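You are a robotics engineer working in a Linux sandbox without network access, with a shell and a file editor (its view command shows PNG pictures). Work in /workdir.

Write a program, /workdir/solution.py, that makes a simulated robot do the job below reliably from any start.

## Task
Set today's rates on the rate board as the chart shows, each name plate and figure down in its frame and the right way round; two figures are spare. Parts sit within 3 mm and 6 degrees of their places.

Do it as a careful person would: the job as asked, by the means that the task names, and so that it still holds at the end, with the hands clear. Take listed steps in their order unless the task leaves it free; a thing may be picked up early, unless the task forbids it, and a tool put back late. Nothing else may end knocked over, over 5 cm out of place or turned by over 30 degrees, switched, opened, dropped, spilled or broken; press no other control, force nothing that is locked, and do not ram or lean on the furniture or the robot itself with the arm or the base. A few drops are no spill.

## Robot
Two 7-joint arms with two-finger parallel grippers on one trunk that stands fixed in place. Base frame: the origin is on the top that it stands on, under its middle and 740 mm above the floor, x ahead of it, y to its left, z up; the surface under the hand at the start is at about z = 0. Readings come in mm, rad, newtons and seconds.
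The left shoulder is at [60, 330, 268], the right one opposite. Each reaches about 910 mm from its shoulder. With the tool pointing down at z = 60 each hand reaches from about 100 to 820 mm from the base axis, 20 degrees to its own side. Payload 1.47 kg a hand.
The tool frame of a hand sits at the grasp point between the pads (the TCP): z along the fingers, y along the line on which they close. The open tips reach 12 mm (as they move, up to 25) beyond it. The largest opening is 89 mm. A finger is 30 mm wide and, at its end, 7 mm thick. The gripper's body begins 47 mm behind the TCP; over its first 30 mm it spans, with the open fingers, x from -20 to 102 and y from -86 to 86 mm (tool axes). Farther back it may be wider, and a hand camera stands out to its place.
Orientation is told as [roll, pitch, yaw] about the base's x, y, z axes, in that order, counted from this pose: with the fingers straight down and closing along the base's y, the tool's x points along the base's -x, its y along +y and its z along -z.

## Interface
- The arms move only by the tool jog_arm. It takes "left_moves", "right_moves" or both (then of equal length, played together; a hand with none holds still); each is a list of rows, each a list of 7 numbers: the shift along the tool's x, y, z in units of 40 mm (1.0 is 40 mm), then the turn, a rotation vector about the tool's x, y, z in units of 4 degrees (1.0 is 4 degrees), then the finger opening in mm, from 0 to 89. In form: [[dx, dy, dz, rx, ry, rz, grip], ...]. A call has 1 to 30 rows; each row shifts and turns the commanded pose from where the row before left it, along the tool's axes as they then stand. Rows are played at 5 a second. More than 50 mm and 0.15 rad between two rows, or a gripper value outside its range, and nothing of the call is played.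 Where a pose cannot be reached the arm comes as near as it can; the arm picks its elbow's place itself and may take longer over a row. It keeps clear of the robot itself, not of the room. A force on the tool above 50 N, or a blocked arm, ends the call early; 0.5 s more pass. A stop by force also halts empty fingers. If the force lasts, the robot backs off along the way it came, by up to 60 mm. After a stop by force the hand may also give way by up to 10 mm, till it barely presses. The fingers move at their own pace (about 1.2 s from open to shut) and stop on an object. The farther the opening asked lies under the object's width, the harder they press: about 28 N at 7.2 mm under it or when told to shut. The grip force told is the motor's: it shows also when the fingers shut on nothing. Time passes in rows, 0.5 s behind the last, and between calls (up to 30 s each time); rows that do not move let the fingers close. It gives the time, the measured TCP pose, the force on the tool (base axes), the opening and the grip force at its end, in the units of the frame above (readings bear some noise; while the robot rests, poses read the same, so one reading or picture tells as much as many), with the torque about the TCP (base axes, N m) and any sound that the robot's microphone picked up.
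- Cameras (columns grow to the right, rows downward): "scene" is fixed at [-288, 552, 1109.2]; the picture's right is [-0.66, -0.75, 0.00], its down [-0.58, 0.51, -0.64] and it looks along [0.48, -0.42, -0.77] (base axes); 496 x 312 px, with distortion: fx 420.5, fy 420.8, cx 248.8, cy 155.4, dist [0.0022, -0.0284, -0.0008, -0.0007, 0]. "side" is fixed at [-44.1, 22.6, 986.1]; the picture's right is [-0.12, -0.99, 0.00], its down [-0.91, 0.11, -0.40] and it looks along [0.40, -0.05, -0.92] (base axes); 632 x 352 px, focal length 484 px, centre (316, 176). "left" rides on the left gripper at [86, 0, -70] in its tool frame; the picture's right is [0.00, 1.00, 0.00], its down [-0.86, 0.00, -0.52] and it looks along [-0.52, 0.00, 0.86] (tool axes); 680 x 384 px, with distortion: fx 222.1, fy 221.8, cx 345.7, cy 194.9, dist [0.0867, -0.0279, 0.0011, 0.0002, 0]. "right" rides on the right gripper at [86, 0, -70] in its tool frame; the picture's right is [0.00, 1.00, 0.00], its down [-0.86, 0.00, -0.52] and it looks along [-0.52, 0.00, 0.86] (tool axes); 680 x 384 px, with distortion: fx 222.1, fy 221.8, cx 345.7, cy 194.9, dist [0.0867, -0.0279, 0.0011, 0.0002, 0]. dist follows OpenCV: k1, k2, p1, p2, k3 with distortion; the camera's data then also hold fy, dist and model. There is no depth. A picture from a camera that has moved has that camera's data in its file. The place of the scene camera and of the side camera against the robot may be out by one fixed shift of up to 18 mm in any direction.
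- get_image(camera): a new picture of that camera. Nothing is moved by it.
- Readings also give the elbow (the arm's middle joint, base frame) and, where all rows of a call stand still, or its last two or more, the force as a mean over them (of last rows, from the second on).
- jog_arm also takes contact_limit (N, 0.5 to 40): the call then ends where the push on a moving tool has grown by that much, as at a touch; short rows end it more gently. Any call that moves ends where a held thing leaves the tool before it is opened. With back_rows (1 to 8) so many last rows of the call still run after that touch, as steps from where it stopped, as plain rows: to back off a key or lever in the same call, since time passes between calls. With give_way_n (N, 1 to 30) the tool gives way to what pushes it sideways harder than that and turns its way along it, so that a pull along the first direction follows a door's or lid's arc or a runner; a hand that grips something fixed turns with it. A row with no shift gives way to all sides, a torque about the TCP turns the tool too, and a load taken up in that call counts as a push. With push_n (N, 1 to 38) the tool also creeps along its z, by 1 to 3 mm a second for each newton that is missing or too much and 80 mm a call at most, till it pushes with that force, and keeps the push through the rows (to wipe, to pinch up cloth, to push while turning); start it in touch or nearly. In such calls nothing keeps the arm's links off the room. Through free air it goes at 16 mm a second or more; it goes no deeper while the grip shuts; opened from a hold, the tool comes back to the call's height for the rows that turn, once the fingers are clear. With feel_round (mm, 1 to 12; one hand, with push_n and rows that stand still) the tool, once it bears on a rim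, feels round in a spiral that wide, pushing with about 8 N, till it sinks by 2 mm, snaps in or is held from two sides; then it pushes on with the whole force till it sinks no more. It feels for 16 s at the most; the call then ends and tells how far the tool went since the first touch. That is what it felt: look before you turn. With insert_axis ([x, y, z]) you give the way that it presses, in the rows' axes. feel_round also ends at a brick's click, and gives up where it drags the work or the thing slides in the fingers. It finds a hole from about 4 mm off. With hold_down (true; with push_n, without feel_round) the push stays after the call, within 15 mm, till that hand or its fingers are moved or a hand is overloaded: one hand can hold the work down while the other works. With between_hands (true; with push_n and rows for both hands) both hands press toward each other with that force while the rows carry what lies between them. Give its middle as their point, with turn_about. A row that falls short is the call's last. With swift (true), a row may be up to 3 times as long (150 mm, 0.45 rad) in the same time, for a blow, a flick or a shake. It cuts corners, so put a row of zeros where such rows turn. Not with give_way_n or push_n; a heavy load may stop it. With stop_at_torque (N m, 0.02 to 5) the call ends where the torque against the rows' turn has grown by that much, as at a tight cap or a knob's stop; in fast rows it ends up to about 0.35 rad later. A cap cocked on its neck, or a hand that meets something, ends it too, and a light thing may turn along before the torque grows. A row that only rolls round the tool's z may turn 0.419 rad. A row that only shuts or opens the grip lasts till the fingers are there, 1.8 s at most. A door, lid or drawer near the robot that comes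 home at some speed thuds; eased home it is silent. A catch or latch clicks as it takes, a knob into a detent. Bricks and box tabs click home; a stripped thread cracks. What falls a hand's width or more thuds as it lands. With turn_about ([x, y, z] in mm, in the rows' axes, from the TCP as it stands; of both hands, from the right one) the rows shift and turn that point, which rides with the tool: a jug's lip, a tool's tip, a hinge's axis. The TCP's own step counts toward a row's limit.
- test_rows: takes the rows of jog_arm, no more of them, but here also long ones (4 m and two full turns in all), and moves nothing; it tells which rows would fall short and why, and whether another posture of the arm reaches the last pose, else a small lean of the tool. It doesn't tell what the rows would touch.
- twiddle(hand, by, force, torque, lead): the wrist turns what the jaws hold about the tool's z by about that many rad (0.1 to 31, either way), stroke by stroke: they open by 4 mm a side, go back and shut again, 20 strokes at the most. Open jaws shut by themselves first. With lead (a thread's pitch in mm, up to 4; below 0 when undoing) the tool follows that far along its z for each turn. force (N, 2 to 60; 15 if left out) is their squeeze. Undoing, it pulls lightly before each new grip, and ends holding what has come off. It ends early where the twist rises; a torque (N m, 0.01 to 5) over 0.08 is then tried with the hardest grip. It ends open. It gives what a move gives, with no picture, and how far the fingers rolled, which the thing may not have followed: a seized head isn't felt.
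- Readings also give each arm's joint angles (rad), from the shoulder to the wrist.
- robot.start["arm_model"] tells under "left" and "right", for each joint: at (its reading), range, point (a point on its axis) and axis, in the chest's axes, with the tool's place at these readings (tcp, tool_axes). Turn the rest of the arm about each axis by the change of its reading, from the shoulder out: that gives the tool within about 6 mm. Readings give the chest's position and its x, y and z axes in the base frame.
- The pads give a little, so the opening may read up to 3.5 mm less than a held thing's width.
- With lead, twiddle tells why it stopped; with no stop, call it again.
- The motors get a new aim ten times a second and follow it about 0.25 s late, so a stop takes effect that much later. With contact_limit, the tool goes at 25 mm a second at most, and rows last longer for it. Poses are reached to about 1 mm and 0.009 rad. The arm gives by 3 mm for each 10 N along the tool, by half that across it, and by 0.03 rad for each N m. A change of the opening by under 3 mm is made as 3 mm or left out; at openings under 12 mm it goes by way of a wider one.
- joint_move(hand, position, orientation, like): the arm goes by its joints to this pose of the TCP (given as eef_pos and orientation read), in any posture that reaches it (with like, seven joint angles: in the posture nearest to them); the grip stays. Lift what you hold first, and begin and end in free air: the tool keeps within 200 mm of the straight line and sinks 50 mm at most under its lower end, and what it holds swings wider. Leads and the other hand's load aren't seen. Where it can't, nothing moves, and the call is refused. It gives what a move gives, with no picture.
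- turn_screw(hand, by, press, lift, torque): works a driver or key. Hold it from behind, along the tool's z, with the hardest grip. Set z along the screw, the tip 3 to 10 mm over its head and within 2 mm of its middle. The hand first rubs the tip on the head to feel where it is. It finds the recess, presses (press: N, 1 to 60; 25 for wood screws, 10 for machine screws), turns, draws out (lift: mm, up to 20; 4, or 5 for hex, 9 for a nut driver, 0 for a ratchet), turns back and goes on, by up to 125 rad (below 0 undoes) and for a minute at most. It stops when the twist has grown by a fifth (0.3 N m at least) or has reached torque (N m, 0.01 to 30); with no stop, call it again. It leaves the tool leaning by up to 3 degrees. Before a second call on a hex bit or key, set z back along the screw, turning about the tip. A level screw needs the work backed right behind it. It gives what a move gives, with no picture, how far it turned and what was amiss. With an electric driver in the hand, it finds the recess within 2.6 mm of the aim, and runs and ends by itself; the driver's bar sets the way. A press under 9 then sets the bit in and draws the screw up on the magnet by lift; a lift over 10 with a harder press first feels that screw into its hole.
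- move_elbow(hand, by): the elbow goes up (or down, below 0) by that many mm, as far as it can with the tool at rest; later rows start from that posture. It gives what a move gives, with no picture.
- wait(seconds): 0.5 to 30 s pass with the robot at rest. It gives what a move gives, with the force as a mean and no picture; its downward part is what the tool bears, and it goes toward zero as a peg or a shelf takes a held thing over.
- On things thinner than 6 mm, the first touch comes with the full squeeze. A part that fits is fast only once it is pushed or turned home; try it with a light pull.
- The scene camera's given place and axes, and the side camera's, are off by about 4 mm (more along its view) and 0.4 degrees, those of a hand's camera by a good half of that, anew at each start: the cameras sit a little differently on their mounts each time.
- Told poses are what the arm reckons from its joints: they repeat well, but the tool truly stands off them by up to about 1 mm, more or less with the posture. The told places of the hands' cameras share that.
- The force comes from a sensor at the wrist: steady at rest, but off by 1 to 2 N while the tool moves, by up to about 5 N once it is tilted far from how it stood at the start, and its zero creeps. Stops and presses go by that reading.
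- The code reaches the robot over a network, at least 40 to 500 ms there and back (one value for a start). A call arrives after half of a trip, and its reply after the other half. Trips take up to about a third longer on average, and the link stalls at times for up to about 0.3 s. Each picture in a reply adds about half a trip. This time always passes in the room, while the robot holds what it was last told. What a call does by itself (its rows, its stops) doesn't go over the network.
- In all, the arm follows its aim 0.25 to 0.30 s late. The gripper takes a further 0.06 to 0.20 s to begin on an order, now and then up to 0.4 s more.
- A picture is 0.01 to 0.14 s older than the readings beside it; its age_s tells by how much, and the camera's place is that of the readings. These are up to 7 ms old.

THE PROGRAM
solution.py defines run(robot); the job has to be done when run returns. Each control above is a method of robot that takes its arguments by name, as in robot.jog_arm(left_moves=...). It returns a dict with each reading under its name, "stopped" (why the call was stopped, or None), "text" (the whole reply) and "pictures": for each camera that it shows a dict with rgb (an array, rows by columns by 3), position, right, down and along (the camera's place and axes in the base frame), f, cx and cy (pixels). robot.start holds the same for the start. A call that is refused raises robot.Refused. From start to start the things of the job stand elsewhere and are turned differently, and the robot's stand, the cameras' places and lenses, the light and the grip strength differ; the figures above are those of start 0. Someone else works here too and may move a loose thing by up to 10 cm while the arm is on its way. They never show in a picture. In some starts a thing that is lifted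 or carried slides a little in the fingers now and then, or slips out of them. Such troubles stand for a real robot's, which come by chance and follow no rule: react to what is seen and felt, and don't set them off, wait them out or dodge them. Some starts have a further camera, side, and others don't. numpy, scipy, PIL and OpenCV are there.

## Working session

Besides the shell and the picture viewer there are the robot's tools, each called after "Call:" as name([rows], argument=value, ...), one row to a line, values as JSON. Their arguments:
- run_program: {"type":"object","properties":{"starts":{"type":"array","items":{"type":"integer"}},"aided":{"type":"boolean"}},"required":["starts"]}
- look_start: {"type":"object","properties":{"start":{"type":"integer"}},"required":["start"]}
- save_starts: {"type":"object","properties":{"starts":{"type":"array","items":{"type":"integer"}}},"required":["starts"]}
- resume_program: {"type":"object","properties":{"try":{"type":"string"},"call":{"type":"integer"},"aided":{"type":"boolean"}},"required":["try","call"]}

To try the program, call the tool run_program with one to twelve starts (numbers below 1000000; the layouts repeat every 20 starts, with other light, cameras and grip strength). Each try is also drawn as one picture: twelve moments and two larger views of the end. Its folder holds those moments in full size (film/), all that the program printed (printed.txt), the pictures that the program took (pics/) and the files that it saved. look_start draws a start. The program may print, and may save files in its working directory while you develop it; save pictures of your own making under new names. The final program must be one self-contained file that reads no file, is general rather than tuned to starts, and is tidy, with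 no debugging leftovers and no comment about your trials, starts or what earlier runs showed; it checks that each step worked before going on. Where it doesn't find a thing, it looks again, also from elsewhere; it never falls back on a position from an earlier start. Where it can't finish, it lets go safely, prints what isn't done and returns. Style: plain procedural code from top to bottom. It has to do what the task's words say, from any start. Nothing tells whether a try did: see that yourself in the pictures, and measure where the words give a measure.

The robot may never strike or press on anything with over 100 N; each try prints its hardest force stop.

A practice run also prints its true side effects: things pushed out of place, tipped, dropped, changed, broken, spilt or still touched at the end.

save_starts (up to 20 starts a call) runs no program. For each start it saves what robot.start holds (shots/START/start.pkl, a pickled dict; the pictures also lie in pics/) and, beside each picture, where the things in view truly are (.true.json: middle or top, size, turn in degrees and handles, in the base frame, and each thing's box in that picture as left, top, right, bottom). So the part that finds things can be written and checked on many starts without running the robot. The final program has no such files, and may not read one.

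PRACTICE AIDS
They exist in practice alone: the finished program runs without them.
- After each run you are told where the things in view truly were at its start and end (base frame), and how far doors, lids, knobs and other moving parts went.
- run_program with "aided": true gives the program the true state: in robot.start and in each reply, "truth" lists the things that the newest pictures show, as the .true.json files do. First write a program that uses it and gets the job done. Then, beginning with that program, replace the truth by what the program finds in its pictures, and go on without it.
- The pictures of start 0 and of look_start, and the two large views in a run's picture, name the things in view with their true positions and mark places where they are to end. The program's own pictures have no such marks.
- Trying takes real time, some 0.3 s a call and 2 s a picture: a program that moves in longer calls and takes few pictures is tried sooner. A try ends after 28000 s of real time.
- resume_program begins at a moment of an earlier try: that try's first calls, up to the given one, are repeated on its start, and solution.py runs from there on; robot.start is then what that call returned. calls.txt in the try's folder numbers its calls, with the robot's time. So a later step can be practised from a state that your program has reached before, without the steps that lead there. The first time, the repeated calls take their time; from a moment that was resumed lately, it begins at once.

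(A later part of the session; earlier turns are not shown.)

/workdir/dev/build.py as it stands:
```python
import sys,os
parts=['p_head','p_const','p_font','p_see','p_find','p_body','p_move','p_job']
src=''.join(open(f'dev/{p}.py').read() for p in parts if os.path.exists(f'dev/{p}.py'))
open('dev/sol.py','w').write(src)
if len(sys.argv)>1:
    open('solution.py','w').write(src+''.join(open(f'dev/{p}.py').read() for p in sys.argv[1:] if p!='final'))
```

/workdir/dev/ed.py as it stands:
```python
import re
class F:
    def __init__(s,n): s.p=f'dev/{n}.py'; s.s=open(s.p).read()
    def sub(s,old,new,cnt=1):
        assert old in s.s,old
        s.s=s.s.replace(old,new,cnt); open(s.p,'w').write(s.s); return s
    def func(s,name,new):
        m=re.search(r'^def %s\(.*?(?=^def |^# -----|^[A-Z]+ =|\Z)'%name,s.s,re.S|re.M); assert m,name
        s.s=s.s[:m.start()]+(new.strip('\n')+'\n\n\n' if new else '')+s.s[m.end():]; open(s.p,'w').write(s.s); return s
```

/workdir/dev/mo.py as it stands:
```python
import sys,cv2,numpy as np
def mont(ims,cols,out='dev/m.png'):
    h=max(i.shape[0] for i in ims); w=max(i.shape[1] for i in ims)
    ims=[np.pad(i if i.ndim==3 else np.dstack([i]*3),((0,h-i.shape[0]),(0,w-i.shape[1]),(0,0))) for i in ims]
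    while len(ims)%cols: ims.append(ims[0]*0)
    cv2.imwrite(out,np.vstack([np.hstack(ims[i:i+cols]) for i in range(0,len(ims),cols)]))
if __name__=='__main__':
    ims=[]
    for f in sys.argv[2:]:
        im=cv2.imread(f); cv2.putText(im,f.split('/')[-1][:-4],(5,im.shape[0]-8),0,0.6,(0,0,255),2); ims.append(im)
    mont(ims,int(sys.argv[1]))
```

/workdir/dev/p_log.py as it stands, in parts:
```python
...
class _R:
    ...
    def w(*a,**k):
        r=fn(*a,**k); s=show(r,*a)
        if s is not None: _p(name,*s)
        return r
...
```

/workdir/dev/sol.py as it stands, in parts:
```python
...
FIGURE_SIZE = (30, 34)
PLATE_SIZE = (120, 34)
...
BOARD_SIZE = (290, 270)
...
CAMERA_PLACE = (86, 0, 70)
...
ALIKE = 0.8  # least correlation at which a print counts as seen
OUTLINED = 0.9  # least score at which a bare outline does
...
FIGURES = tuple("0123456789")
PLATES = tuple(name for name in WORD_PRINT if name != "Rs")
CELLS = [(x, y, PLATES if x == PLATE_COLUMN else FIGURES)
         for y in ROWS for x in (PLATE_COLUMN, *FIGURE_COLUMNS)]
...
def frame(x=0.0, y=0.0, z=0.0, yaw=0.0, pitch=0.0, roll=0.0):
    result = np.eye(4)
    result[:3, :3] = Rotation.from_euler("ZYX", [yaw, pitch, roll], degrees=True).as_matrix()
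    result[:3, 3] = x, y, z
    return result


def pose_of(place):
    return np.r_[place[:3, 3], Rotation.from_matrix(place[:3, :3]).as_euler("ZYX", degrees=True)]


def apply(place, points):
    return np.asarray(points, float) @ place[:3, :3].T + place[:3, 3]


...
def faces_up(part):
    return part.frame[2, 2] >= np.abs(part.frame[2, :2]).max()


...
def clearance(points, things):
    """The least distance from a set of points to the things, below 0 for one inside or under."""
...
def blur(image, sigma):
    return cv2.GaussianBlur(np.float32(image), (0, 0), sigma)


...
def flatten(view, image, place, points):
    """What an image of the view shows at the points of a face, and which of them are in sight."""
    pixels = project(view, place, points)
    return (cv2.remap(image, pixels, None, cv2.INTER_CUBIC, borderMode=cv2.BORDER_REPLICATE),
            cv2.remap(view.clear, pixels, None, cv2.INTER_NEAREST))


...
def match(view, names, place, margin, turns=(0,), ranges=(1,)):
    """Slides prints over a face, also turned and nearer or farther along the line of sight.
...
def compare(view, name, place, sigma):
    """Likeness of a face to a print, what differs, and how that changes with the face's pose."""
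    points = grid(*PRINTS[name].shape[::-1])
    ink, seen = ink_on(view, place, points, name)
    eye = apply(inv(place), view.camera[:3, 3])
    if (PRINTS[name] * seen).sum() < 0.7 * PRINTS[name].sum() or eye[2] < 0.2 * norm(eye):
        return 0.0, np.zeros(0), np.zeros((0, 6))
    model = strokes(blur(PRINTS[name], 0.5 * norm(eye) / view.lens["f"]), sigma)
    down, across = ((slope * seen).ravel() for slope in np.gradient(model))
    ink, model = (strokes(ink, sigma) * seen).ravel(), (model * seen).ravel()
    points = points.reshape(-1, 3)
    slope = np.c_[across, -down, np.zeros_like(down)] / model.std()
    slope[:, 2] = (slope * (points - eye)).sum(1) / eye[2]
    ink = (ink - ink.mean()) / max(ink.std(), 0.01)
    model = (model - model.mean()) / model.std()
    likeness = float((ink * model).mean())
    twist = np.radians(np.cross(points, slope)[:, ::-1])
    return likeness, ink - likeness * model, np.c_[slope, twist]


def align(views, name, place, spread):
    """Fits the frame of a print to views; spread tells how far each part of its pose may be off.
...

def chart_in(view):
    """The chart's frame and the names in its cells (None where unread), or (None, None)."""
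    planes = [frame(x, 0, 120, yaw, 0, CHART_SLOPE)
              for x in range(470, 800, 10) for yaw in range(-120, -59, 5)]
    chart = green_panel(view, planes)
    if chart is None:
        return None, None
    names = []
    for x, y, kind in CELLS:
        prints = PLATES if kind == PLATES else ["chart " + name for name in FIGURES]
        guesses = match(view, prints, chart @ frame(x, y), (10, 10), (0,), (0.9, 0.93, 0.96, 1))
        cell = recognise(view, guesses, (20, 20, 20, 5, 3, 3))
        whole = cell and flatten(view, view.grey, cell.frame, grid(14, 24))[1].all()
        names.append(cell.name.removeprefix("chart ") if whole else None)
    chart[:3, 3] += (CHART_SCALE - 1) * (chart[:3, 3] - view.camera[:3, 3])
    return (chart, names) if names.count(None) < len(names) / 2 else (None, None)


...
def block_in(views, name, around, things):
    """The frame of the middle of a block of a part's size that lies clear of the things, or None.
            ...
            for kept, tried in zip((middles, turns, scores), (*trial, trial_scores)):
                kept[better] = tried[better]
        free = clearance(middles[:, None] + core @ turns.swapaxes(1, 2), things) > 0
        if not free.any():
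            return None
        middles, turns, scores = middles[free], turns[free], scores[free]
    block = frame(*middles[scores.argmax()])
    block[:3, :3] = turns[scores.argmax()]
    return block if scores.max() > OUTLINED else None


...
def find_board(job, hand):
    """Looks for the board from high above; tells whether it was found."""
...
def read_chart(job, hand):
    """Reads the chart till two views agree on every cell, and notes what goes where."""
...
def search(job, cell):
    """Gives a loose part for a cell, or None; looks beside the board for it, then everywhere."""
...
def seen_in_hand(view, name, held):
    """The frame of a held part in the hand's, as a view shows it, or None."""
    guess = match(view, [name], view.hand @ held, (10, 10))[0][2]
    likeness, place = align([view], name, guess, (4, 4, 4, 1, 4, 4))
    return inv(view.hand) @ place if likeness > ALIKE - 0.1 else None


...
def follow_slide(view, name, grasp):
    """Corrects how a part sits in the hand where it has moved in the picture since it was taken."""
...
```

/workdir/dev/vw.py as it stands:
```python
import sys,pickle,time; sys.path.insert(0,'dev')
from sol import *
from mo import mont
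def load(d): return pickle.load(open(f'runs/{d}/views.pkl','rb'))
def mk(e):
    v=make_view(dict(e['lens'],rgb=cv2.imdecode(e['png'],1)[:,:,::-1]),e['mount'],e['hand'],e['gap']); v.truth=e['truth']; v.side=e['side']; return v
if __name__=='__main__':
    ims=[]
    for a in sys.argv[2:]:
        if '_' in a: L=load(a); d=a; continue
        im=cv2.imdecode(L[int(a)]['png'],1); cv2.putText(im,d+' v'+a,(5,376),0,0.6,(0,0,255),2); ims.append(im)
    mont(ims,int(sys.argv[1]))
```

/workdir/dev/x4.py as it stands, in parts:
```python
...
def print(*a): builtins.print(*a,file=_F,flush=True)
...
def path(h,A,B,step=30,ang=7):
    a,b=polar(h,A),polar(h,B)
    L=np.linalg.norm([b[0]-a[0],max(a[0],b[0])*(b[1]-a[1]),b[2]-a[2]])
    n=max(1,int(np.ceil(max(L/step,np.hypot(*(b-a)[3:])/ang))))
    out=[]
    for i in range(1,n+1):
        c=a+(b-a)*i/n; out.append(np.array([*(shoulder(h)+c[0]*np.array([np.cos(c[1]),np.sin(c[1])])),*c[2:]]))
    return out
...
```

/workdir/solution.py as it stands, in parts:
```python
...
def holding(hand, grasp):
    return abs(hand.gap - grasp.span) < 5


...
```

```bash
cd /workdir && cat > dev/t8.py <<'E'
import sys,glob,re; sys.path.insert(0,'dev')
import sol, inspect as I
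from sol import *
from vw import load,mk
from multiprocessing import Pool
SRC=I.getsource(sol.compare)
def one(a):
    d,b=a
    exec(SRC.replace('0.5 * norm(eye)','%g * norm(eye)'%b),sol.__dict__)
    V=load(d[5:]); S={}
    v=mk(V[1]); L=open(d+'/out.txt').read().split('\n')
    chart=frame(*map(float,[l for l in L if 'chart_in' in l][0].split()[4:10]))
    for x,y,kind in CELLS:
        prints = PLATES if kind == PLATES else ["chart " + name for name in FIGURES]
        G=match(v, prints, chart @ frame(x, y), (14, 14), (0,), (0.96, 1,1.04))
        F=sorted([(align([v],n,p,(20,20,20,5,3,3))[0],n) for _,n,p in G[:3]])[::-1]
        S.setdefault('chartP' if kind==PLATES else 'chartF',[]).append(F[0][0])
        if kind!=PLATES: S.setdefault('ratio',[]).append((1-F[1][0])/(1-F[0][0]))
    for l in L:
        m=re.search(r"examine \w+ (.*) \['v(\d+)', 'v(\d+)'\] last v\d+ (\S+ \S+ \S+ \S+ \S+ \S+)",l)
        if m:
            n=m[1]; P=frame(*map(float,m[4].split()))
            for i in (2,3): S.setdefault('exP' if n in PLATES else 'exF',[]).append(align([mk(V[int(m[i])])],n,P,(10,10,10,20,4,4))[0])
        m=re.search(r"take (\w+) v(\d+) (\S+ \S+ \S+ \S+ \S+ \S+)",l)
        if m and m[1]=='True': S.setdefault('takeP' if n in PLATES else 'takeF',[]).append(align([mk(V[int(m[2])-1])],n,frame(*map(float,m[3].split())),(10,10,10,20,4,4))[0])
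    return d[14:],b,' '.join('%s %.2f'%(k,min(x)) for k,x in S.items())
if __name__=='__main__':
    for r in Pool(4).map(one,[('runs/019_start%d'%s,b) for s in (1055,574,1172,346,697,1287) for b in (0.5,0.75,0.95)]): print(*r)
E
OMP_NUM_THREADS=1 python3 dev/t8.py
```

```text
1055 0.5 chartP 0.80 chartF 0.94 ratio 2.06 exP 0.86 takeP 0.96 exF 0.98 takeF 0.98
1055 0.75 chartP 0.89 chartF 0.97 ratio 2.90 exP 0.89 takeP 0.96 exF 0.97 takeF 0.98
1055 0.95 chartP 0.90 chartF 0.95 ratio 2.55 exP 0.90 takeP 0.96 exF 0.95 takeF 0.97
574 0.5 chartP 0.82 chartF 0.93 ratio 1.93 exP 0.81 takeP 0.92 exF 0.95 takeF 0.96
574 0.75 chartP 0.92 chartF 0.97 ratio 2.45 exP 0.85 takeP 0.92 exF 0.97 takeF 0.98
574 0.95 chartP 0.93 chartF 0.95 ratio 2.19 exP 0.86 takeP 0.93 exF 0.98 takeF 0.97
1172 0.5 chartP 0.83 chartF 0.94 ratio 2.23 exP 0.89 takeP 0.97 exF 0.87 takeF 0.87
1172 0.75 chartP 0.91 chartF 0.97 ratio 3.00 exP 0.92 takeP 0.97 exF 0.91 takeF 0.90
1172 0.95 chartP 0.92 chartF 0.94 ratio 1.88 exP 0.92 takeP 0.97 exF 0.93 takeF 0.92
346 0.5 chartP 0.93 chartF 0.97 ratio 3.55 exP 0.95 takeP 0.97 exF 0.91 takeF 0.93
346 0.75 chartP 0.89 chartF 0.94 ratio 2.44 exP 0.94 takeP 0.97 exF 0.95 takeF 0.94
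346 0.95 chartP 0.76 chartF 0.89 ratio 1.59 exP 0.92 takeP 0.96 exF 0.97 takeF 0.95
697 0.5 chartP 0.93 chartF 0.97 ratio 2.73 exP 0.83 takeP 0.97 exF 0.97 takeF 0.95
697 0.75 chartP 0.91 chartF 0.95 ratio 2.22 exP 0.82 takeP 0.97 exF 0.98 takeF 0.97
697 0.95 chartP 0.79 chartF 0.90 ratio 1.64 exP 0.80 takeP 0.96 exF 0.98 takeF 0.97
1287 0.5 chartP 0.93 chartF 0.98 ratio 3.91 exP 0.84 takeP 0.97 exF 0.98 takeF 0.98
1287 0.75 chartP 0.93 chartF 0.96 ratio 2.97 exP 0.84 takeP 0.96 exF 0.97 takeF 0.98
1287 0.95 chartP 0.85 chartF 0.91 ratio 1.92 exP 0.81 takeP 0.96 exF 0.95 takeF 0.97
```

```bash
cd /workdir && python3 - <<'E'
import re,glob,sys; sys.path.insert(0,'dev')
from sol import *
for d in sorted(glob.glob('runs/01[0349]_*')):
    ev=None
    for l in open(d+'/out.txt'):
        m=re.search(r'take True v(\d+).*held (\S+) (\S+) (\S+) (\S+) (\S+) (\S+) seen',l)
        if m: ev=dict(v=m[1],h0=np.array(list(map(float,m.groups()[1:]))),hs=[],sl=None,err='')
        m=re.search(r'follow_slide v(\d+) held (\S+) (\S+) (\S+) (\S+) (\S+) (\S+) \| (\S+) (\S+) (\S+) (\S+) (\S+) (\S+) ?(?:TRUE (\S+) (\S+) (\S+) \S+ (\S+))?',l)
        if m and ev and ev['sl'] is None:
            g=m.groups(); ev['sl']=(np.array(list(map(float,g[1:7])))-ev['h0'])[[0,2,4,5]]
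            if g[13]:
                e=np.array(list(map(float,g[13:16])))-np.array(list(map(float,g[7:10]))); yaw=float(g[10])-float(g[4])
                ev['err']=(apply(frame(yaw=-yaw),e).round(1),g[16])
        m=re.search(r'lower h (\S+)',l)
        if m and ev: ev['hs'].append(float(m[1]))
        if 'sits_in' in l and ev:
            if ev['sl'] is not None and (norm(ev['sl'])>0.3 or len(ev['hs'])>1): print(d[5:],ev['v'],ev['sl'].round(1),ev['hs'],*ev['err'])
            ev=None
E
```

```text
010_start11 86 [0. 0. 0. 0.] [4.2, 0.8] [-0.8 -0.9 -0.4] t0
010_start12 46 [0. 0. 0. 0.] [3.9, 0.4] [-0.8  0.2  0.1] t0
010_start12 195 [0. 0. 0. 0.] [9.9, 9.6, 3.6] [-1.7  1.2 -2.3] t3
010_start15 98 [ 1.  -3.3  2.   0.7] [2.0] [-0.1  1.  -1.4] t0
010_start5 40 [0. 0. 0. 0.] [5.2, 1.3] [ 0.5  0.5 -0.5] t0
013_start10 26 [0. 0. 0. 0.] [4.2, 5.1, 1.2] [ 0.7  0.8 -0.2] t0
013_start10 41 [ 0.1 -2.8  0.  -0.1] [0.0] [-0.3 -0.3  0.4] t0
013_start10 79 [0. 0. 0. 0.] [5.5, 4.3, 4.3] [-1.1  0.  -0.1] t0
013_start2 35 [0. 0. 0. 0.] [3.7, 5.0, 4.5] [-0.4  0.3 -0.9] t1
013_start4 80 [-1.6 -2.4  0.6 -1.6] [1.5] [ 3.5 -0.9  1.9] t0
013_start7 34 [0. 0. 0. 0.] [4.6, -0.1] [-1.1 -1.   0.6] t1
014_start0 25 [0. 0. 0. 0.] [4.1, 1.4] [ 0.6  0.5 -0.7] t1
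014_start13 108 [ 1.5 -1.1  0.3 -0.2] [0.8] [-1.9  0.8 -0.6] t2
014_start13 247 [ 0.6  0.6 -0.3 -0.1] [0.9] [-1.8  1.  -0.8] t0
014_start16 87 [ 0.6 -3.4  0.4  0.7] [0.8] [ 0.3  0.4 -1.4] t0
014_start16 184 [0. 0. 0. 0.] [4.8, -0.1] [ 1.1 -0.7 -0.4] t0
014_start16 224 [ 1.4 -1.5 -0.2 -0. ] [1.2] [-0.5 -1.2 -0.8] t0
014_start5 19 [ 0.2 -4.6 -0.6 -0.3] [2.1] [-0.4  1.1 -2. ] t0
019_start101 113 [0. 0. 0. 0.] [4.0, 0.8]
019_start1055 73 [0. 0. 0. 0.] [3.7, 1.2]
019_start1055 81 [ 0.3 -2.4  0.2  0.2] [0.7]
019_start1055 102 [0. 0. 0. 0.] [3.6, 0.4]
019_start1172 48 [0. 0. 0. 0.] [4.4, -0.5]
019_start1287 26 [0. 0. 0. 0.] [4.0, 0.6]
019_start1287 57 [ 1.1 -3.4 -0.6 -0.5] [1.3]
019_start1287 64 [ 0.6 -1.6  0.4  0.2] [1.0]
019_start1287 71 [ 0.4 -2.2  0.2  0.1] [0.0]
019_start1287 85 [ 2.1 -1.5  0.5  0.5] [5.4, 8.0, 2.0]
019_start469 42 [ 0.2 -5.  -0.1  0.2] [0.7]
019_start469 100 [ 1.5 -2.2 -0.2 -0.7] [2.3]
019_start718 77 [ 1.2 -1.4 -1.4 -0.7] [1.9]
019_start718 84 [ 2.2 -1.7  1.2  0.1] [8.7, 8.3]
019_start718 99 [0. 0. 0. 0.] [3.8, 0.4]
019_start931 41 [0. 0. 0. 0.] [4.7, 2.5]
019_start931 51 [ 0.4 -2.7  2.2  0.2] [1.1]
019_start931 72 [ 2.8 -0.1  1.2  1.2] [7.0, 6.7, 1.2]
019_start931 102 [ 0.8 -0.2 -0.2 -0.1] [1.4]
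```

```bash
cd /workdir && python3 - <<'E'
import sys; sys.path.insert(0,'dev')
from ed import F
F('p_see').sub("0.5 * norm(eye) / view.lens","0.72 * norm(eye) / view.lens")
F('p_job').func('seen_in_hand','''def seen_in_hand(view, name, held):
    """The frame of a held part in the hand's, as a view shows it, or None.

    One view hardly tells how far off it is, so it is first taken to have slid along the fingers.
    """
    guess = inv(view.hand) @ match(view, [name], view.hand @ held, (10, 10))[0][2]
    sight = guess[:3, 3] - CAMERA_PLACE
    guess[:3, 3] += (held - guess)[0, 3] * sight / sight[0]
    likeness, place = align([view], name, view.hand @ guess, (2, 2, 4, 1, 4, 4))
    return inv(view.hand) @ place if likeness > ALIKE - 0.1 else None
''').sub("""    if not find_board(job, job.hands[0]):
""","""    if not any(find_board(job, hand) for hand in job.hands):
""").sub("""    if not read_chart(job, job.hands[0]):
""","""    if not any(read_chart(job, hand) for hand in job.hands):
""")
E
python3 dev/build.py; cat > dev/t9.py <<'E'
import re,glob,sys; sys.path.insert(0,'dev')
import sol,inspect as I
from sol import *
from vw import load,mk
SRC=I.getsource(sol.seen_in_hand)
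for d in sorted(glob.glob('runs/01[0349]_*')):
    ev=None; V=load(d[5:])
    for l in open(d+'/out.txt'):
        m=re.search(r"examine \w+ (.*) \['v",l)
        if m: name=m[1]
        m=re.search(r'take True v(\d+).*held (\S+) (\S+) (\S+) (\S+) (\S+) (\S+) seen',l)
        if m: ev=dict(v=int(m[1]),h0=np.array(list(map(float,m.groups()[1:]))),hs=[],sl=None,name=name)
        m=re.search(r'follow_slide v(\d+) held (\S+) (\S+) (\S+) (\S+) (\S+) (\S+) ',l)
        if m and ev and ev['sl'] is None:
            g=m.groups(); ev['sl']=(np.array(list(map(float,g[1:7])))-ev['h0'])[[0,2]]; ev['w']=int(g[0])
        m=re.search(r'lower h (\S+)',l)
        if m and ev: ev['hs'].append(float(m[1]))
        if 'sits_in' in l and ev:
            if ev['sl'] is not None and norm(ev['sl'])>0.3:
                o=[]
                for sp in ('(2, 2, 4, 1, 4, 4)','(1, 1, 4, 1, 2, 2)'):
                    exec(SRC.replace('(2, 2, 4, 1, 4, 4)',sp),sol.__dict__)
                    g=SimpleNamespace(held=frame(*ev['h0'])); g.seen=sol.seen_in_hand(mk(V[ev['v']]),ev['name'],g.held)
                    sol.follow_slide(mk(V[ev['w']]),ev['name'],g); o.append((pose_of(g.held)-ev['h0'])[[0,2,4,5]].round(1))
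                print(d[5:],ev['name'][:3],ev['h0'][4:],ev['sl'].round(1),'felt z %.1f'%(ev['sl'][1]-ev['hs'][-1]+0.5),*o)
            ev=None
E
python3 dev/t9.py
```

```text
010_start15 3 [0. 0.] [ 1.  -3.3] felt z -4.8 [ 0.7 -3.6  1.6  0.6] [ 0.7 -3.7  1.3  0.4]
013_start10 Alo [0. 0.] [ 0.1 -2.8] felt z -2.3 [ 0.  -2.9  0.1 -0.1] [-0.  -2.9  0.1 -0.1]
013_start4 2 [0. 0.] [-1.6 -2.4] felt z -3.4 [0. 0. 0. 0.] [0. 0. 0. 0.]
014_start13 6 [15.  0.] [ 1.5 -1.1] felt z -1.4 [ 1.1 -1.4  0.  -0.1] [ 1.  -1.6 -0.2 -0. ]
014_start13 4 [0. 0.] [0.6 0.6] felt z 0.2 [ 0.7  0.7 -0.2 -0.1] [ 1.   1.   0.2 -0.1]
014_start16 1 [0. 0.] [ 0.6 -3.4] felt z -3.7 [-0.1 -4.1  0.4  0.2] [ 0.1 -4.   0.3  0.2]
014_start16 5 [0. 0.] [ 1.4 -1.5] felt z -2.2 [ 1.3 -1.6 -0.3 -0.1] [ 1.2 -1.7 -0.2 -0. ]
014_start5 Roa [0. 0.] [ 0.2 -4.6] felt z -6.2 [ 0.1 -4.6 -0.6 -0.4] [ 0.1 -4.6 -0.6 -0.4]
019_start1055 2 [0. 0.] [ 0.3 -2.4] felt z -2.6 [ 0.3 -2.3  0.2  0.2] [ 0.6 -2.1  0.4  0.2]
019_start1287 6 [0. 0.] [ 1.1 -3.4] felt z -4.2 [ 0.7 -3.9 -1.  -0.5] [ 0.8 -3.8 -0.8 -0.3]
019_start1287 2 [0. 0.] [ 0.6 -1.6] felt z -2.1 [ 0.4 -1.7  0.2  0.2] [ 0.4 -1.7  0.1  0.2]
019_start1287 7 [0. 0.] [ 0.4 -2.2] felt z -1.7 [ 0.3 -2.4  0.1  0.1] [ 0.5 -2.1 -0.   0. ]
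019_start1287 4 [0. 0.] [ 2.1 -1.5] felt z -3.0 [ 1.5 -2.2 -0.   0.5] [ 1.1 -2.6 -0.1  0.4]
019_start469 Gat [0. 0.] [ 0.2 -5. ] felt z -5.2 [ 0.  -5.2 -0.   0.2] [ 0.  -5.2 -0.   0.2]
019_start469 5 [0. 0.] [ 1.5 -2.2] felt z -4.0 [ 1.2 -2.5 -0.5 -0.7] [ 1.  -2.8 -0.5 -0.6]
019_start718 2 [0. 0.] [ 1.2 -1.4] felt z -2.8 [ 0.7 -2.  -1.7 -0.7] [ 0.7 -2.1 -1.4 -0.6]
019_start718 4 [0. 0.] [ 2.2 -1.7] felt z -9.5 [ 1.4 -2.5  0.6  0.1] [ 1.1 -2.8  0.5  0.2]
019_start931 1 [0. 0.] [ 0.4 -2.7] felt z -3.3 [ 0.2 -3.1  2.   0.2] [ 0.2 -3.   1.2  0.1]
019_start931 7 [-0. 25.] [ 2.8 -0.1] felt z -0.8 [ 1.1 -2.   1.3  0.7] [ 0.6 -2.6  1.2  0.6]
019_start931 5 [0. 0.] [ 0.8 -0.2] felt z -1.1 [ 0.8 -0.1 -0.1 -0.1] [ 0.7 -0.3 -0.1 -0. ]
```

```bash
cd /workdir && python3 - <<'E'
import sys; sys.path.insert(0,'dev')
from ed import F
F('p_job').sub("(2, 2, 4, 1, 4, 4))","(1, 1, 4, 1, 3, 3))")
E
cat > dev/x10.py <<'E'

def set_rates(job):
    global board_in, chart_in
    b,c=board_in,chart_in
    for hand in job.hands[::-1]:
        board_in=lambda v:(b(v),None)[1]
        find_board(job,hand)
        board_in=b; find_board(job,hand)
        chart_in=lambda v:(c(v),(None,None))[1]
        read_chart(job,hand)
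        chart_in=c
    read_chart(job,job.hands[0])
    search(job,SimpleNamespace(name='9'))
    return 'test'
E
python3 dev/build.py p_log x10
```

```text
(no output)
```

Call:
run_program(starts=[4,15], aided=true)

```text
start 4: the program ran to its end; ended at 218 s after 109 calls; force stops 0; side effects: none; picture: runs/020_start4/film.png
truly, at the start (base frame, mm): rate board middle [283.0, 130.0, 11.0], turned -90.0 degrees; roasted gram plate middle [254.0, 402.0, 13.0], turned -88.0 degrees; ratlami sev plate middle [196.0, 409.0, 13.0], turned -92.0 degrees; aloo sev plate middle [370.0, 403.0, 13.0], turned -89.0 degrees; gathiya plate middle [312.0, 407.0, 13.0], turned -91.0 degrees; figure one tile middle [312.0, -165.0, 13.0], turned -88.0 degrees; figure six tile middle [123.0, -193.0, 9.0], turned -160.0 degrees; figure two tile middle [370.0, -103.0, 13.0], turned -85.0 degrees; figure seven tile middle [196.0, -103.0, 13.0], turned -95.0 degrees; figure two tile middle [119.0, -132.0, 9.0], turned 108.0 degrees; figure four tile middle [370.0, -165.0, 13.0], turned -83.0 degrees; figure three tile middle [254.0, -103.0, 13.0], turned -99.0 degrees; figure five tile middle [312.0, -227.0, 13.0], turned -84.0 degrees; rate chart middle [578.0, 130.0, 132.0], turned -90.0 degrees; figure eight tile middle [254.0, -165.0, 13.0], turned -85.0 degrees; figure tray middle [283.0, -165.0, 7.0], turned -90.0 degrees
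truly, at the end (base frame, mm): rate board middle [283.0, 130.0, 11.0], turned -90.0 degrees; roasted gram plate middle [254.0, 402.0, 13.0], turned -88.0 degrees; ratlami sev plate middle [196.0, 409.0, 13.0], turned -92.0 degrees; aloo sev plate middle [370.0, 403.0, 13.0], turned -89.0 degrees; gathiya plate middle [312.0, 407.0, 13.0], turned -91.0 degrees; figure one tile middle [312.0, -165.0, 13.0], turned -88.0 degrees; figure six tile middle [123.0, -193.0, 9.0], turned -160.0 degrees; figure two tile middle [370.0, -103.0, 13.0], turned -85.0 degrees; figure seven tile middle [196.0, -103.0, 13.0], turned -95.0 degrees; figure two tile middle [119.0, -132.0, 9.0], turned 108.0 degrees; figure four tile middle [370.0, -165.0, 13.0], turned -83.0 degrees; figure three tile middle [254.0, -103.0, 13.0], turned -99.0 degrees; figure five tile middle [312.0, -227.0, 13.0], turned -84.0 degrees; name plate tray middle [283.0, 405.0, 7.0], turned -90.0 degrees; figure eight tile middle [254.0, -165.0, 13.0], turned -85.0 degrees; figure tray middle [283.0, -165.0, 7.0], turned -90.0 degrees
Not done; test

start 15: the program ran to its end; ended at 198 s after 96 calls; force stops 0; side effects: none; picture: runs/020_start15/film.png
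truly, at the start (base frame, mm): rate board middle [333.0, -20.0, 11.0], turned -90.0 degrees; roasted gram plate middle [303.0, 258.0, 13.0], turned -87.0 degrees; ratlami sev plate middle [245.0, 263.0, 13.0], turned -91.0 degrees; aloo sev plate middle [419.0, 261.0, 13.0], turned -88.0 degrees; gathiya plate middle [361.0, 264.0, 13.0], turned -90.0 degrees; figure one tile middle [362.0, -315.0, 13.0], turned -88.0 degrees; figure six tile middle [234.0, -403.0, 13.0], turned 104.0 degrees; figure two tile middle [420.0, -253.0, 13.0], turned -85.0 degrees; figure seven tile middle [175.0, -355.0, 9.0], turned 59.0 degrees; figure two tile middle [304.0, -377.0, 13.0], turned -94.0 degrees; figure four tile middle [420.0, -315.0, 13.0], turned -83.0 degrees; figure three tile middle [304.0, -253.0, 13.0], turned -99.0 degrees; figure five tile middle [362.0, -377.0, 13.0], turned -84.0 degrees; figure eight tile middle [304.0, -315.0, 13.0], turned -85.0 degrees; figure tray middle [333.0, -315.0, 7.0], turned -90.0 degrees; figure zero tile middle [246.0, -315.0, 13.0], turned -91.0 degrees
truly, at the end (base frame, mm): rate board middle [333.0, -20.0, 11.0], turned -90.0 degrees; roasted gram plate middle [303.0, 258.0, 13.0], turned -87.0 degrees; ratlami sev plate middle [245.0, 263.0, 13.0], turned -91.0 degrees; aloo sev plate middle [419.0, 261.0, 13.0], turned -88.0 degrees; gathiya plate middle [361.0, 264.0, 13.0], turned -90.0 degrees; figure one tile middle [362.0, -315.0, 13.0], turned -88.0 degrees; figure six tile middle [234.0, -403.0, 13.0], turned 104.0 degrees; figure two tile middle [420.0, -253.0, 13.0], turned -85.0 degrees; figure seven tile middle [175.0, -355.0, 9.0], turned 59.0 degrees; figure two tile middle [304.0, -377.0, 13.0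], turned -94.0 degrees; figure four tile middle [420.0, -315.0, 13.0], turned -83.0 degrees; figure three tile middle [304.0, -253.0, 13.0], turned -99.0 degrees; figure five tile middle [362.0, -377.0, 13.0], turned -84.0 degrees; figure eight tile middle [304.0, -315.0, 13.0], turned -85.0 degrees; figure tray middle [333.0, -315.0, 7.0], turned -90.0 degrees; figure zero tile middle [246.0, -315.0, 13.0], turned -91.0 degrees
Not done; test
```

```bash
cd /workdir && for s in 4 15; do f=runs/020_start$s/out.txt; grep board_in $f | awk '{printf "%s,%s ",$5,$6}'; echo; grep chart_in $f | awk '{print $NF}' | uniq -c | tr '\n' ' '; echo; grep -E 'STOP|REF|UNREA|block_in|examine' $f | cut -c1-150; done
```

```text
279.0,129.0 279.9,133.7 279.0,129.5 278.1,130.1 278.9,129.4 284.1,132.9 279.3,129.0 284.5,129.2 284.5,131.4 284.7,130.2 285.2,128.9 284.2,129.0 282.7,130.9 284.3,129.0 
     16 Roa16Rat27Alo24Gat35 
 144.4 #83 block_in 9 v34.. None
 144.4 #83 examine right 9 None last v39 194.8 -51.3 26.0 -89.9 0.0 0.0 
 174.9 #95 block_in 9 v40.. None
 174.9 #95 examine right 9 None last v45 374.8 -50.8 26.0 -89.9 0.0 0.0 
 206.9 #108 block_in 9 v46.. 241.0 74.3 25.2 90.6 -0.1 18.5
 206.9 #108 examine left 9 ['v46', 'v47', 'v48', 'v49', 'v50', 'v51'] last v51 238.1 74.3 16.6 90.6 -0.1 -161.5 
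333.5,-22.7 331.7,-20.8 333.2,-22.5 332.4,-22.9 333.3,-22.1 333.0,-19.2 333.6,-22.6 333.2,-19.9 331.0,-17.3 334.2,-19.1 332.3,-17.9 333.5,-19.4 328.5,-20.2 333.3,-19.5 
     16 Roa16Rat27Alo24Gat35 
 153.7 #83 block_in 9 v34.. None
 153.7 #83 examine right 9 None last v39 242.5 -199.1 26.0 -90.3 0.0 0.0 
 185.1 #95 block_in 9 v40.. 403.0 -130.5 32.3 0.9 0.6 47.7
 185.1 #95 examine right 9 ['v40', 'v41', 'v42', 'v43', 'v44', 'v45'] last v45 403.1 -137.1 38.4 0.9 0.6 47.7 
```

```bash
cd /workdir && python3 - <<'E'
import sys; sys.path.insert(0,'dev')
from ed import F
F('p_find').sub('''def green_panel(view, planes):
    """The frame, in one of the planes, at which a green face of the board's size fits best."""
    red, green, blue = np.moveaxis(blur(view.rgb, 1), -1, 0)
    share = np.clip(15 * (green - red) / (green + red + 10) - 1.2, -1, 1)
    greenness = np.where(green > 0.8 * blue, share, -1)
''','''def greenness(view):
    """How like the board's green each pixel is, from -1 to 1."""
    red, green, blue = np.moveaxis(blur(view.rgb, 1), -1, 0)
    share = np.clip(15 * (green - red) / (green + red + 10) - 1.2, -1, 1)
    return np.where(green > 0.8 * blue, share, -1)


def green_panel(view, planes):
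    """The frame, in one of the planes, at which a green face of the board's size fits best."""
    green = greenness(view)
''').sub("flatten(view, greenness, plane,","flatten(view, green, plane,")
F('p_body').sub('''        free = clearance(middles[:, None] + core @ turns.swapaxes(1, 2), things) > 0
        if not free.any():
            return None
        middles, turns, scores = middles[free], turns[free], scores[free]
''','''        real = clearance(middles[:, None] + core @ turns.swapaxes(1, 2), things) > 0
        real &= sum(flatten(view, greenness(view), frame(), [middles])[0][0] for view in views) < 0
        if not real.any():
            return None
        middles, turns, scores = middles[real], turns[real], scores[real]
''').sub('''    Many poses at random are scored by their outline; the best are bettered in ever finer steps.
''','''    Many poses at random are scored by their outline; the best are bettered in ever finer steps.
    An outline with the board's green inside it is only an empty frame.
''')
F('p_job').sub("if not faces_up(part)]\n    missing","if not faces_up(part) and len(part.failed) < 4]\n    missing")
E
python3 dev/build.py; cat > dev/t10.py <<'E'
import re,glob,sys; sys.path.insert(0,'dev')
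import sol,inspect as I
from sol import *
from vw import load,mk
from multiprocessing import Pool
exec(I.getsource(sol.block_in).replace('return block if scores.max() > OUTLINED else None','return block,scores.max(),sum(flatten(view, greenness(view), frame(), [[block[:3,3]]])[0][0,0] for view in views)'),sol.__dict__)
def one(a):
    d,name,i,pos=a; V=load(d[5:]); W=[mk(e) for e in V[i:i+6]]
    T={(t['name'],tuple(t['centre'])):t for w in W for t in w.truth}.values()
    th=[(frame(),(3000,3000))]+[(frame(*t['centre'][:2],16,t['yaw']),BOARD_SIZE) for t in T if t['name']=='rate board']
    th+=[(frame(*np.add(t['centre'],(0,0,9)),t['yaw']),PLATE_SIZE if t['name'].endswith('plate') else FIGURE_SIZE) for t in T if t['name'].endswith(('tile','plate')) and t['tilt']<40]
    r=sol.block_in(W,name,frame(*pos),th)
    return '%s %s e%.0f s%.2f g%.1f'%(d[5:8],name[:1],norm(r[0][:3,3]-pos),r[1],r[2]) if r else d[5:8]+' None'
if __name__=='__main__':
    C=[]
    for d in sorted(glob.glob('runs/01[47]_*')+glob.glob('runs/020_*')):
        c=[(d,m[1],int(m[2]),np.array(list(map(float,m.groups()[2:])))) for m in re.finditer(r'block_in (.*) v(\d+)\.\. ([-\d.]+) (\S+) (\S+)',open(d+'/out.txt').read())]
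        C+=c[::2]
    C+=[('runs/020_start4',n,i,np.array(p)) for n in ('9','Gathiya') for i,p in ((34,(195,-51,20)),(40,(375,-51,20)),(46,(195,130,20)))]
    C+=[('runs/020_start15',n,i,np.array(p)) for n in ('9','Gathiya') for i,p in ((34,(242,-199,20)),(40,(420,-199,20)))]
    print(*Pool(4).map(one,C),sep=' | ')
E
OMP_NUM_THREADS=1 python3 dev/t10.py
```

```text
014 1 e1 s1.14 g-4.7 | 014 7 e1 s1.43 g-5.6 | 014 7 e1 s1.14 g-4.3 | 014 4 e1 s1.29 g-3.5 | 014 1 e1 s1.45 g-5.8 | 014 1 e0 s1.18 g-5.2 | 014 7 e2 s1.36 g-5.9 | 014 7 e1 s1.40 g-5.8 | 014 7 e1 s1.43 g-5.7 | 014 7 e1 s1.43 g-5.8 | 014 7 e2 s1.47 g-5.7 | 014 7 e1 s1.13 g-5.1 | 014 4 e1 s1.21 g-5.3 | 014 4 e1 s1.12 g-5.2 | 014 7 e1 s1.39 g-6.0 | 014 4 e1 s1.48 g-6.0 | 014 4 e1 s1.35 g-6.0 | 014 5 e3 s1.50 g-6.0 | 014 5 e1 s1.28 g-6.0 | 017 G e2 s1.39 g-6.0 | 017 A e1 s1.33 g-6.0 | 017 A e2 s1.33 g-6.0 | 017 R e1 s1.36 g-6.0 | 017 R e1 s1.21 g-6.0 | 017 R e1 s1.27 g-6.0 | 017 A e1 s1.37 g-6.0 | 017 A e1 s1.43 g-6.0 | 020 9 e125 s0.84 g-4.8 | 020 9 e103 s0.83 g-4.0 | 020 9 e18 s0.74 g-6.0 | 020 9 e126 s0.80 g-6.0 | 020 9 e66 s0.66 g-6.0 | 020 G e71 s0.73 g-6.0 | 020 G e73 s0.78 g-6.0 | 020 G e100 s0.63 g-6.0 | 020 9 e21 s0.78 g-6.0 | 020 9 e136 s0.82 g-5.7 | 020 G e71 s0.74 g-6.0 | 020 G e51 s0.76 g-6.0
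```

```bash
cd /workdir && python3 - <<'E'
import sys; sys.path.insert(0,'dev')
from ed import F
F('p_job').sub("""    x, y, z, yaw = pose_of(hand.frame @ grasp.held)[:4]
""","""    if not holding(hand, grasp):
        print(f'"{part.name}" slipped out of the fingers.')
    x, y, z, yaw = pose_of(hand.frame @ grasp.held)[:4]
""")
E
python3 dev/build.py final && cp solution.py dev/final_v5.py && wc solution.py && sed -n '56,70p' solution.py | cut -c1-100 && grep -n -E 'open\(|truth|pickle|print\(' solution.py; awk 'length>100 && NR>210' solution.py; tail -32 solution.py
```

```text
 1370  8221 66023 solution.py

# The lettering, one character to the mm.
SHADES = " .:-=+*#%@"
FIGURE_PRINT = """
|    :=++=:    |      -###=   |   .=***+-.   |   .=*#*+-    |    :#*****#. |
|  :#@@@@@@*.  |     :@@@@+   |  -%@@@@@@%:  |  +@@@@@@@#.  |    +@@@@@@@: |
| .%@@@@@@@@#  |    =@@@@@+   | :@@@@@@@@@@: | +@@@@@@@@@#  |    #@@@@@@@: |
| *@@@@@@@@@@= |  =@@@@@@@+   | *@@@@@@@@@@# |.@@@@@@@@@@@- |   .@@@@@@@@: |
|.%@@@@#%@@@@# |  *@@@@@@@+   | %@@@@%#@@@@@.|-@@@@@+#@@@@* |   =@@@@@@@@: |
|:@@@@# .%@@@%.|  *@@@@@@@+   |.@@@@%  #@@@@-|=@@@@+ .@@@@# |   *@@@%@@@@: |
|-@@@@+  #@@@@.|  +%-*@@@@+   |:@@@@*  +@@@@=|+@@@@=  @@@@# |   %@@#+@@@@: |
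|-@@@@+  #@@@@.|     =@@@@+   |-@@@@*  +@@@@-|.----.  @@@@# |  :@@@==@@@@: |
|-@@@@+  #@@@@:|     =@@@@+   |-@@@@*  *@@@@-|      .*@@@@* |  +@@@:=@@@@: |
|-@@@@+  #@@@@:|     =@@@@+   |:%##%+  %@@@@.|     =@@@@@@- |  #@@% =@@@@: |
|-@@@@*  #@@@@.|     =@@@@+   |       :@@@@# |     +@@@@@+  | .@@@# =@@@@: |
1269:        print(f'"{part.name}" slipped out of the fingers.')
1370:    print("Not done; " + undone if undone else "The rates are set as the chart shows.")
    for cell in doubtful:
        part = make_part(cell.name, job.board @ cell.place)
        check(job, hands_for(job, part.frame)[0], cell, part)
    return all(cell.filled for cell in job.cells)


def set_rates(job):
    """Does the job; gives what is left undone, or None."""
    if not any(find_board(job, hand) for hand in job.hands):
        return "nothing is set: the rate board was not found"
    if not any(read_chart(job, hand) for hand in job.hands):
        return "nothing is set: the chart could not be read"
    if not all(calibrate(job, hand) for hand in job.hands):
        return "nothing is set: the hand cameras could not be measured against the board"
    for _ in range(4):
        for cell in sorted(job.cells, key=lambda cell: cell.name in FIGURES):
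            for _ in range(10):
                if cell.filled or not fill(job, cell):
                    break
        if inspect(job):
            return None
        job.loose = [part for part in job.loose if not faces_up(part) and len(part.failed) < 4]
    missing = [cell.name for cell in job.cells if not cell.filled]
    return "not set: " + ", ".join(missing) if missing else "the last look found no board"


def run(robot):
    job = SimpleNamespace(hands=[make_hand(robot, "left", 1), make_hand(robot, "right", -1)],
                          board=None, chart=None, cells=[], loose=[], vacated=[])
    undone = set_rates(job)
    park_others(job, None)
    print("Not done; " + undone if undone else "The rates are set as the chart shows.")
```

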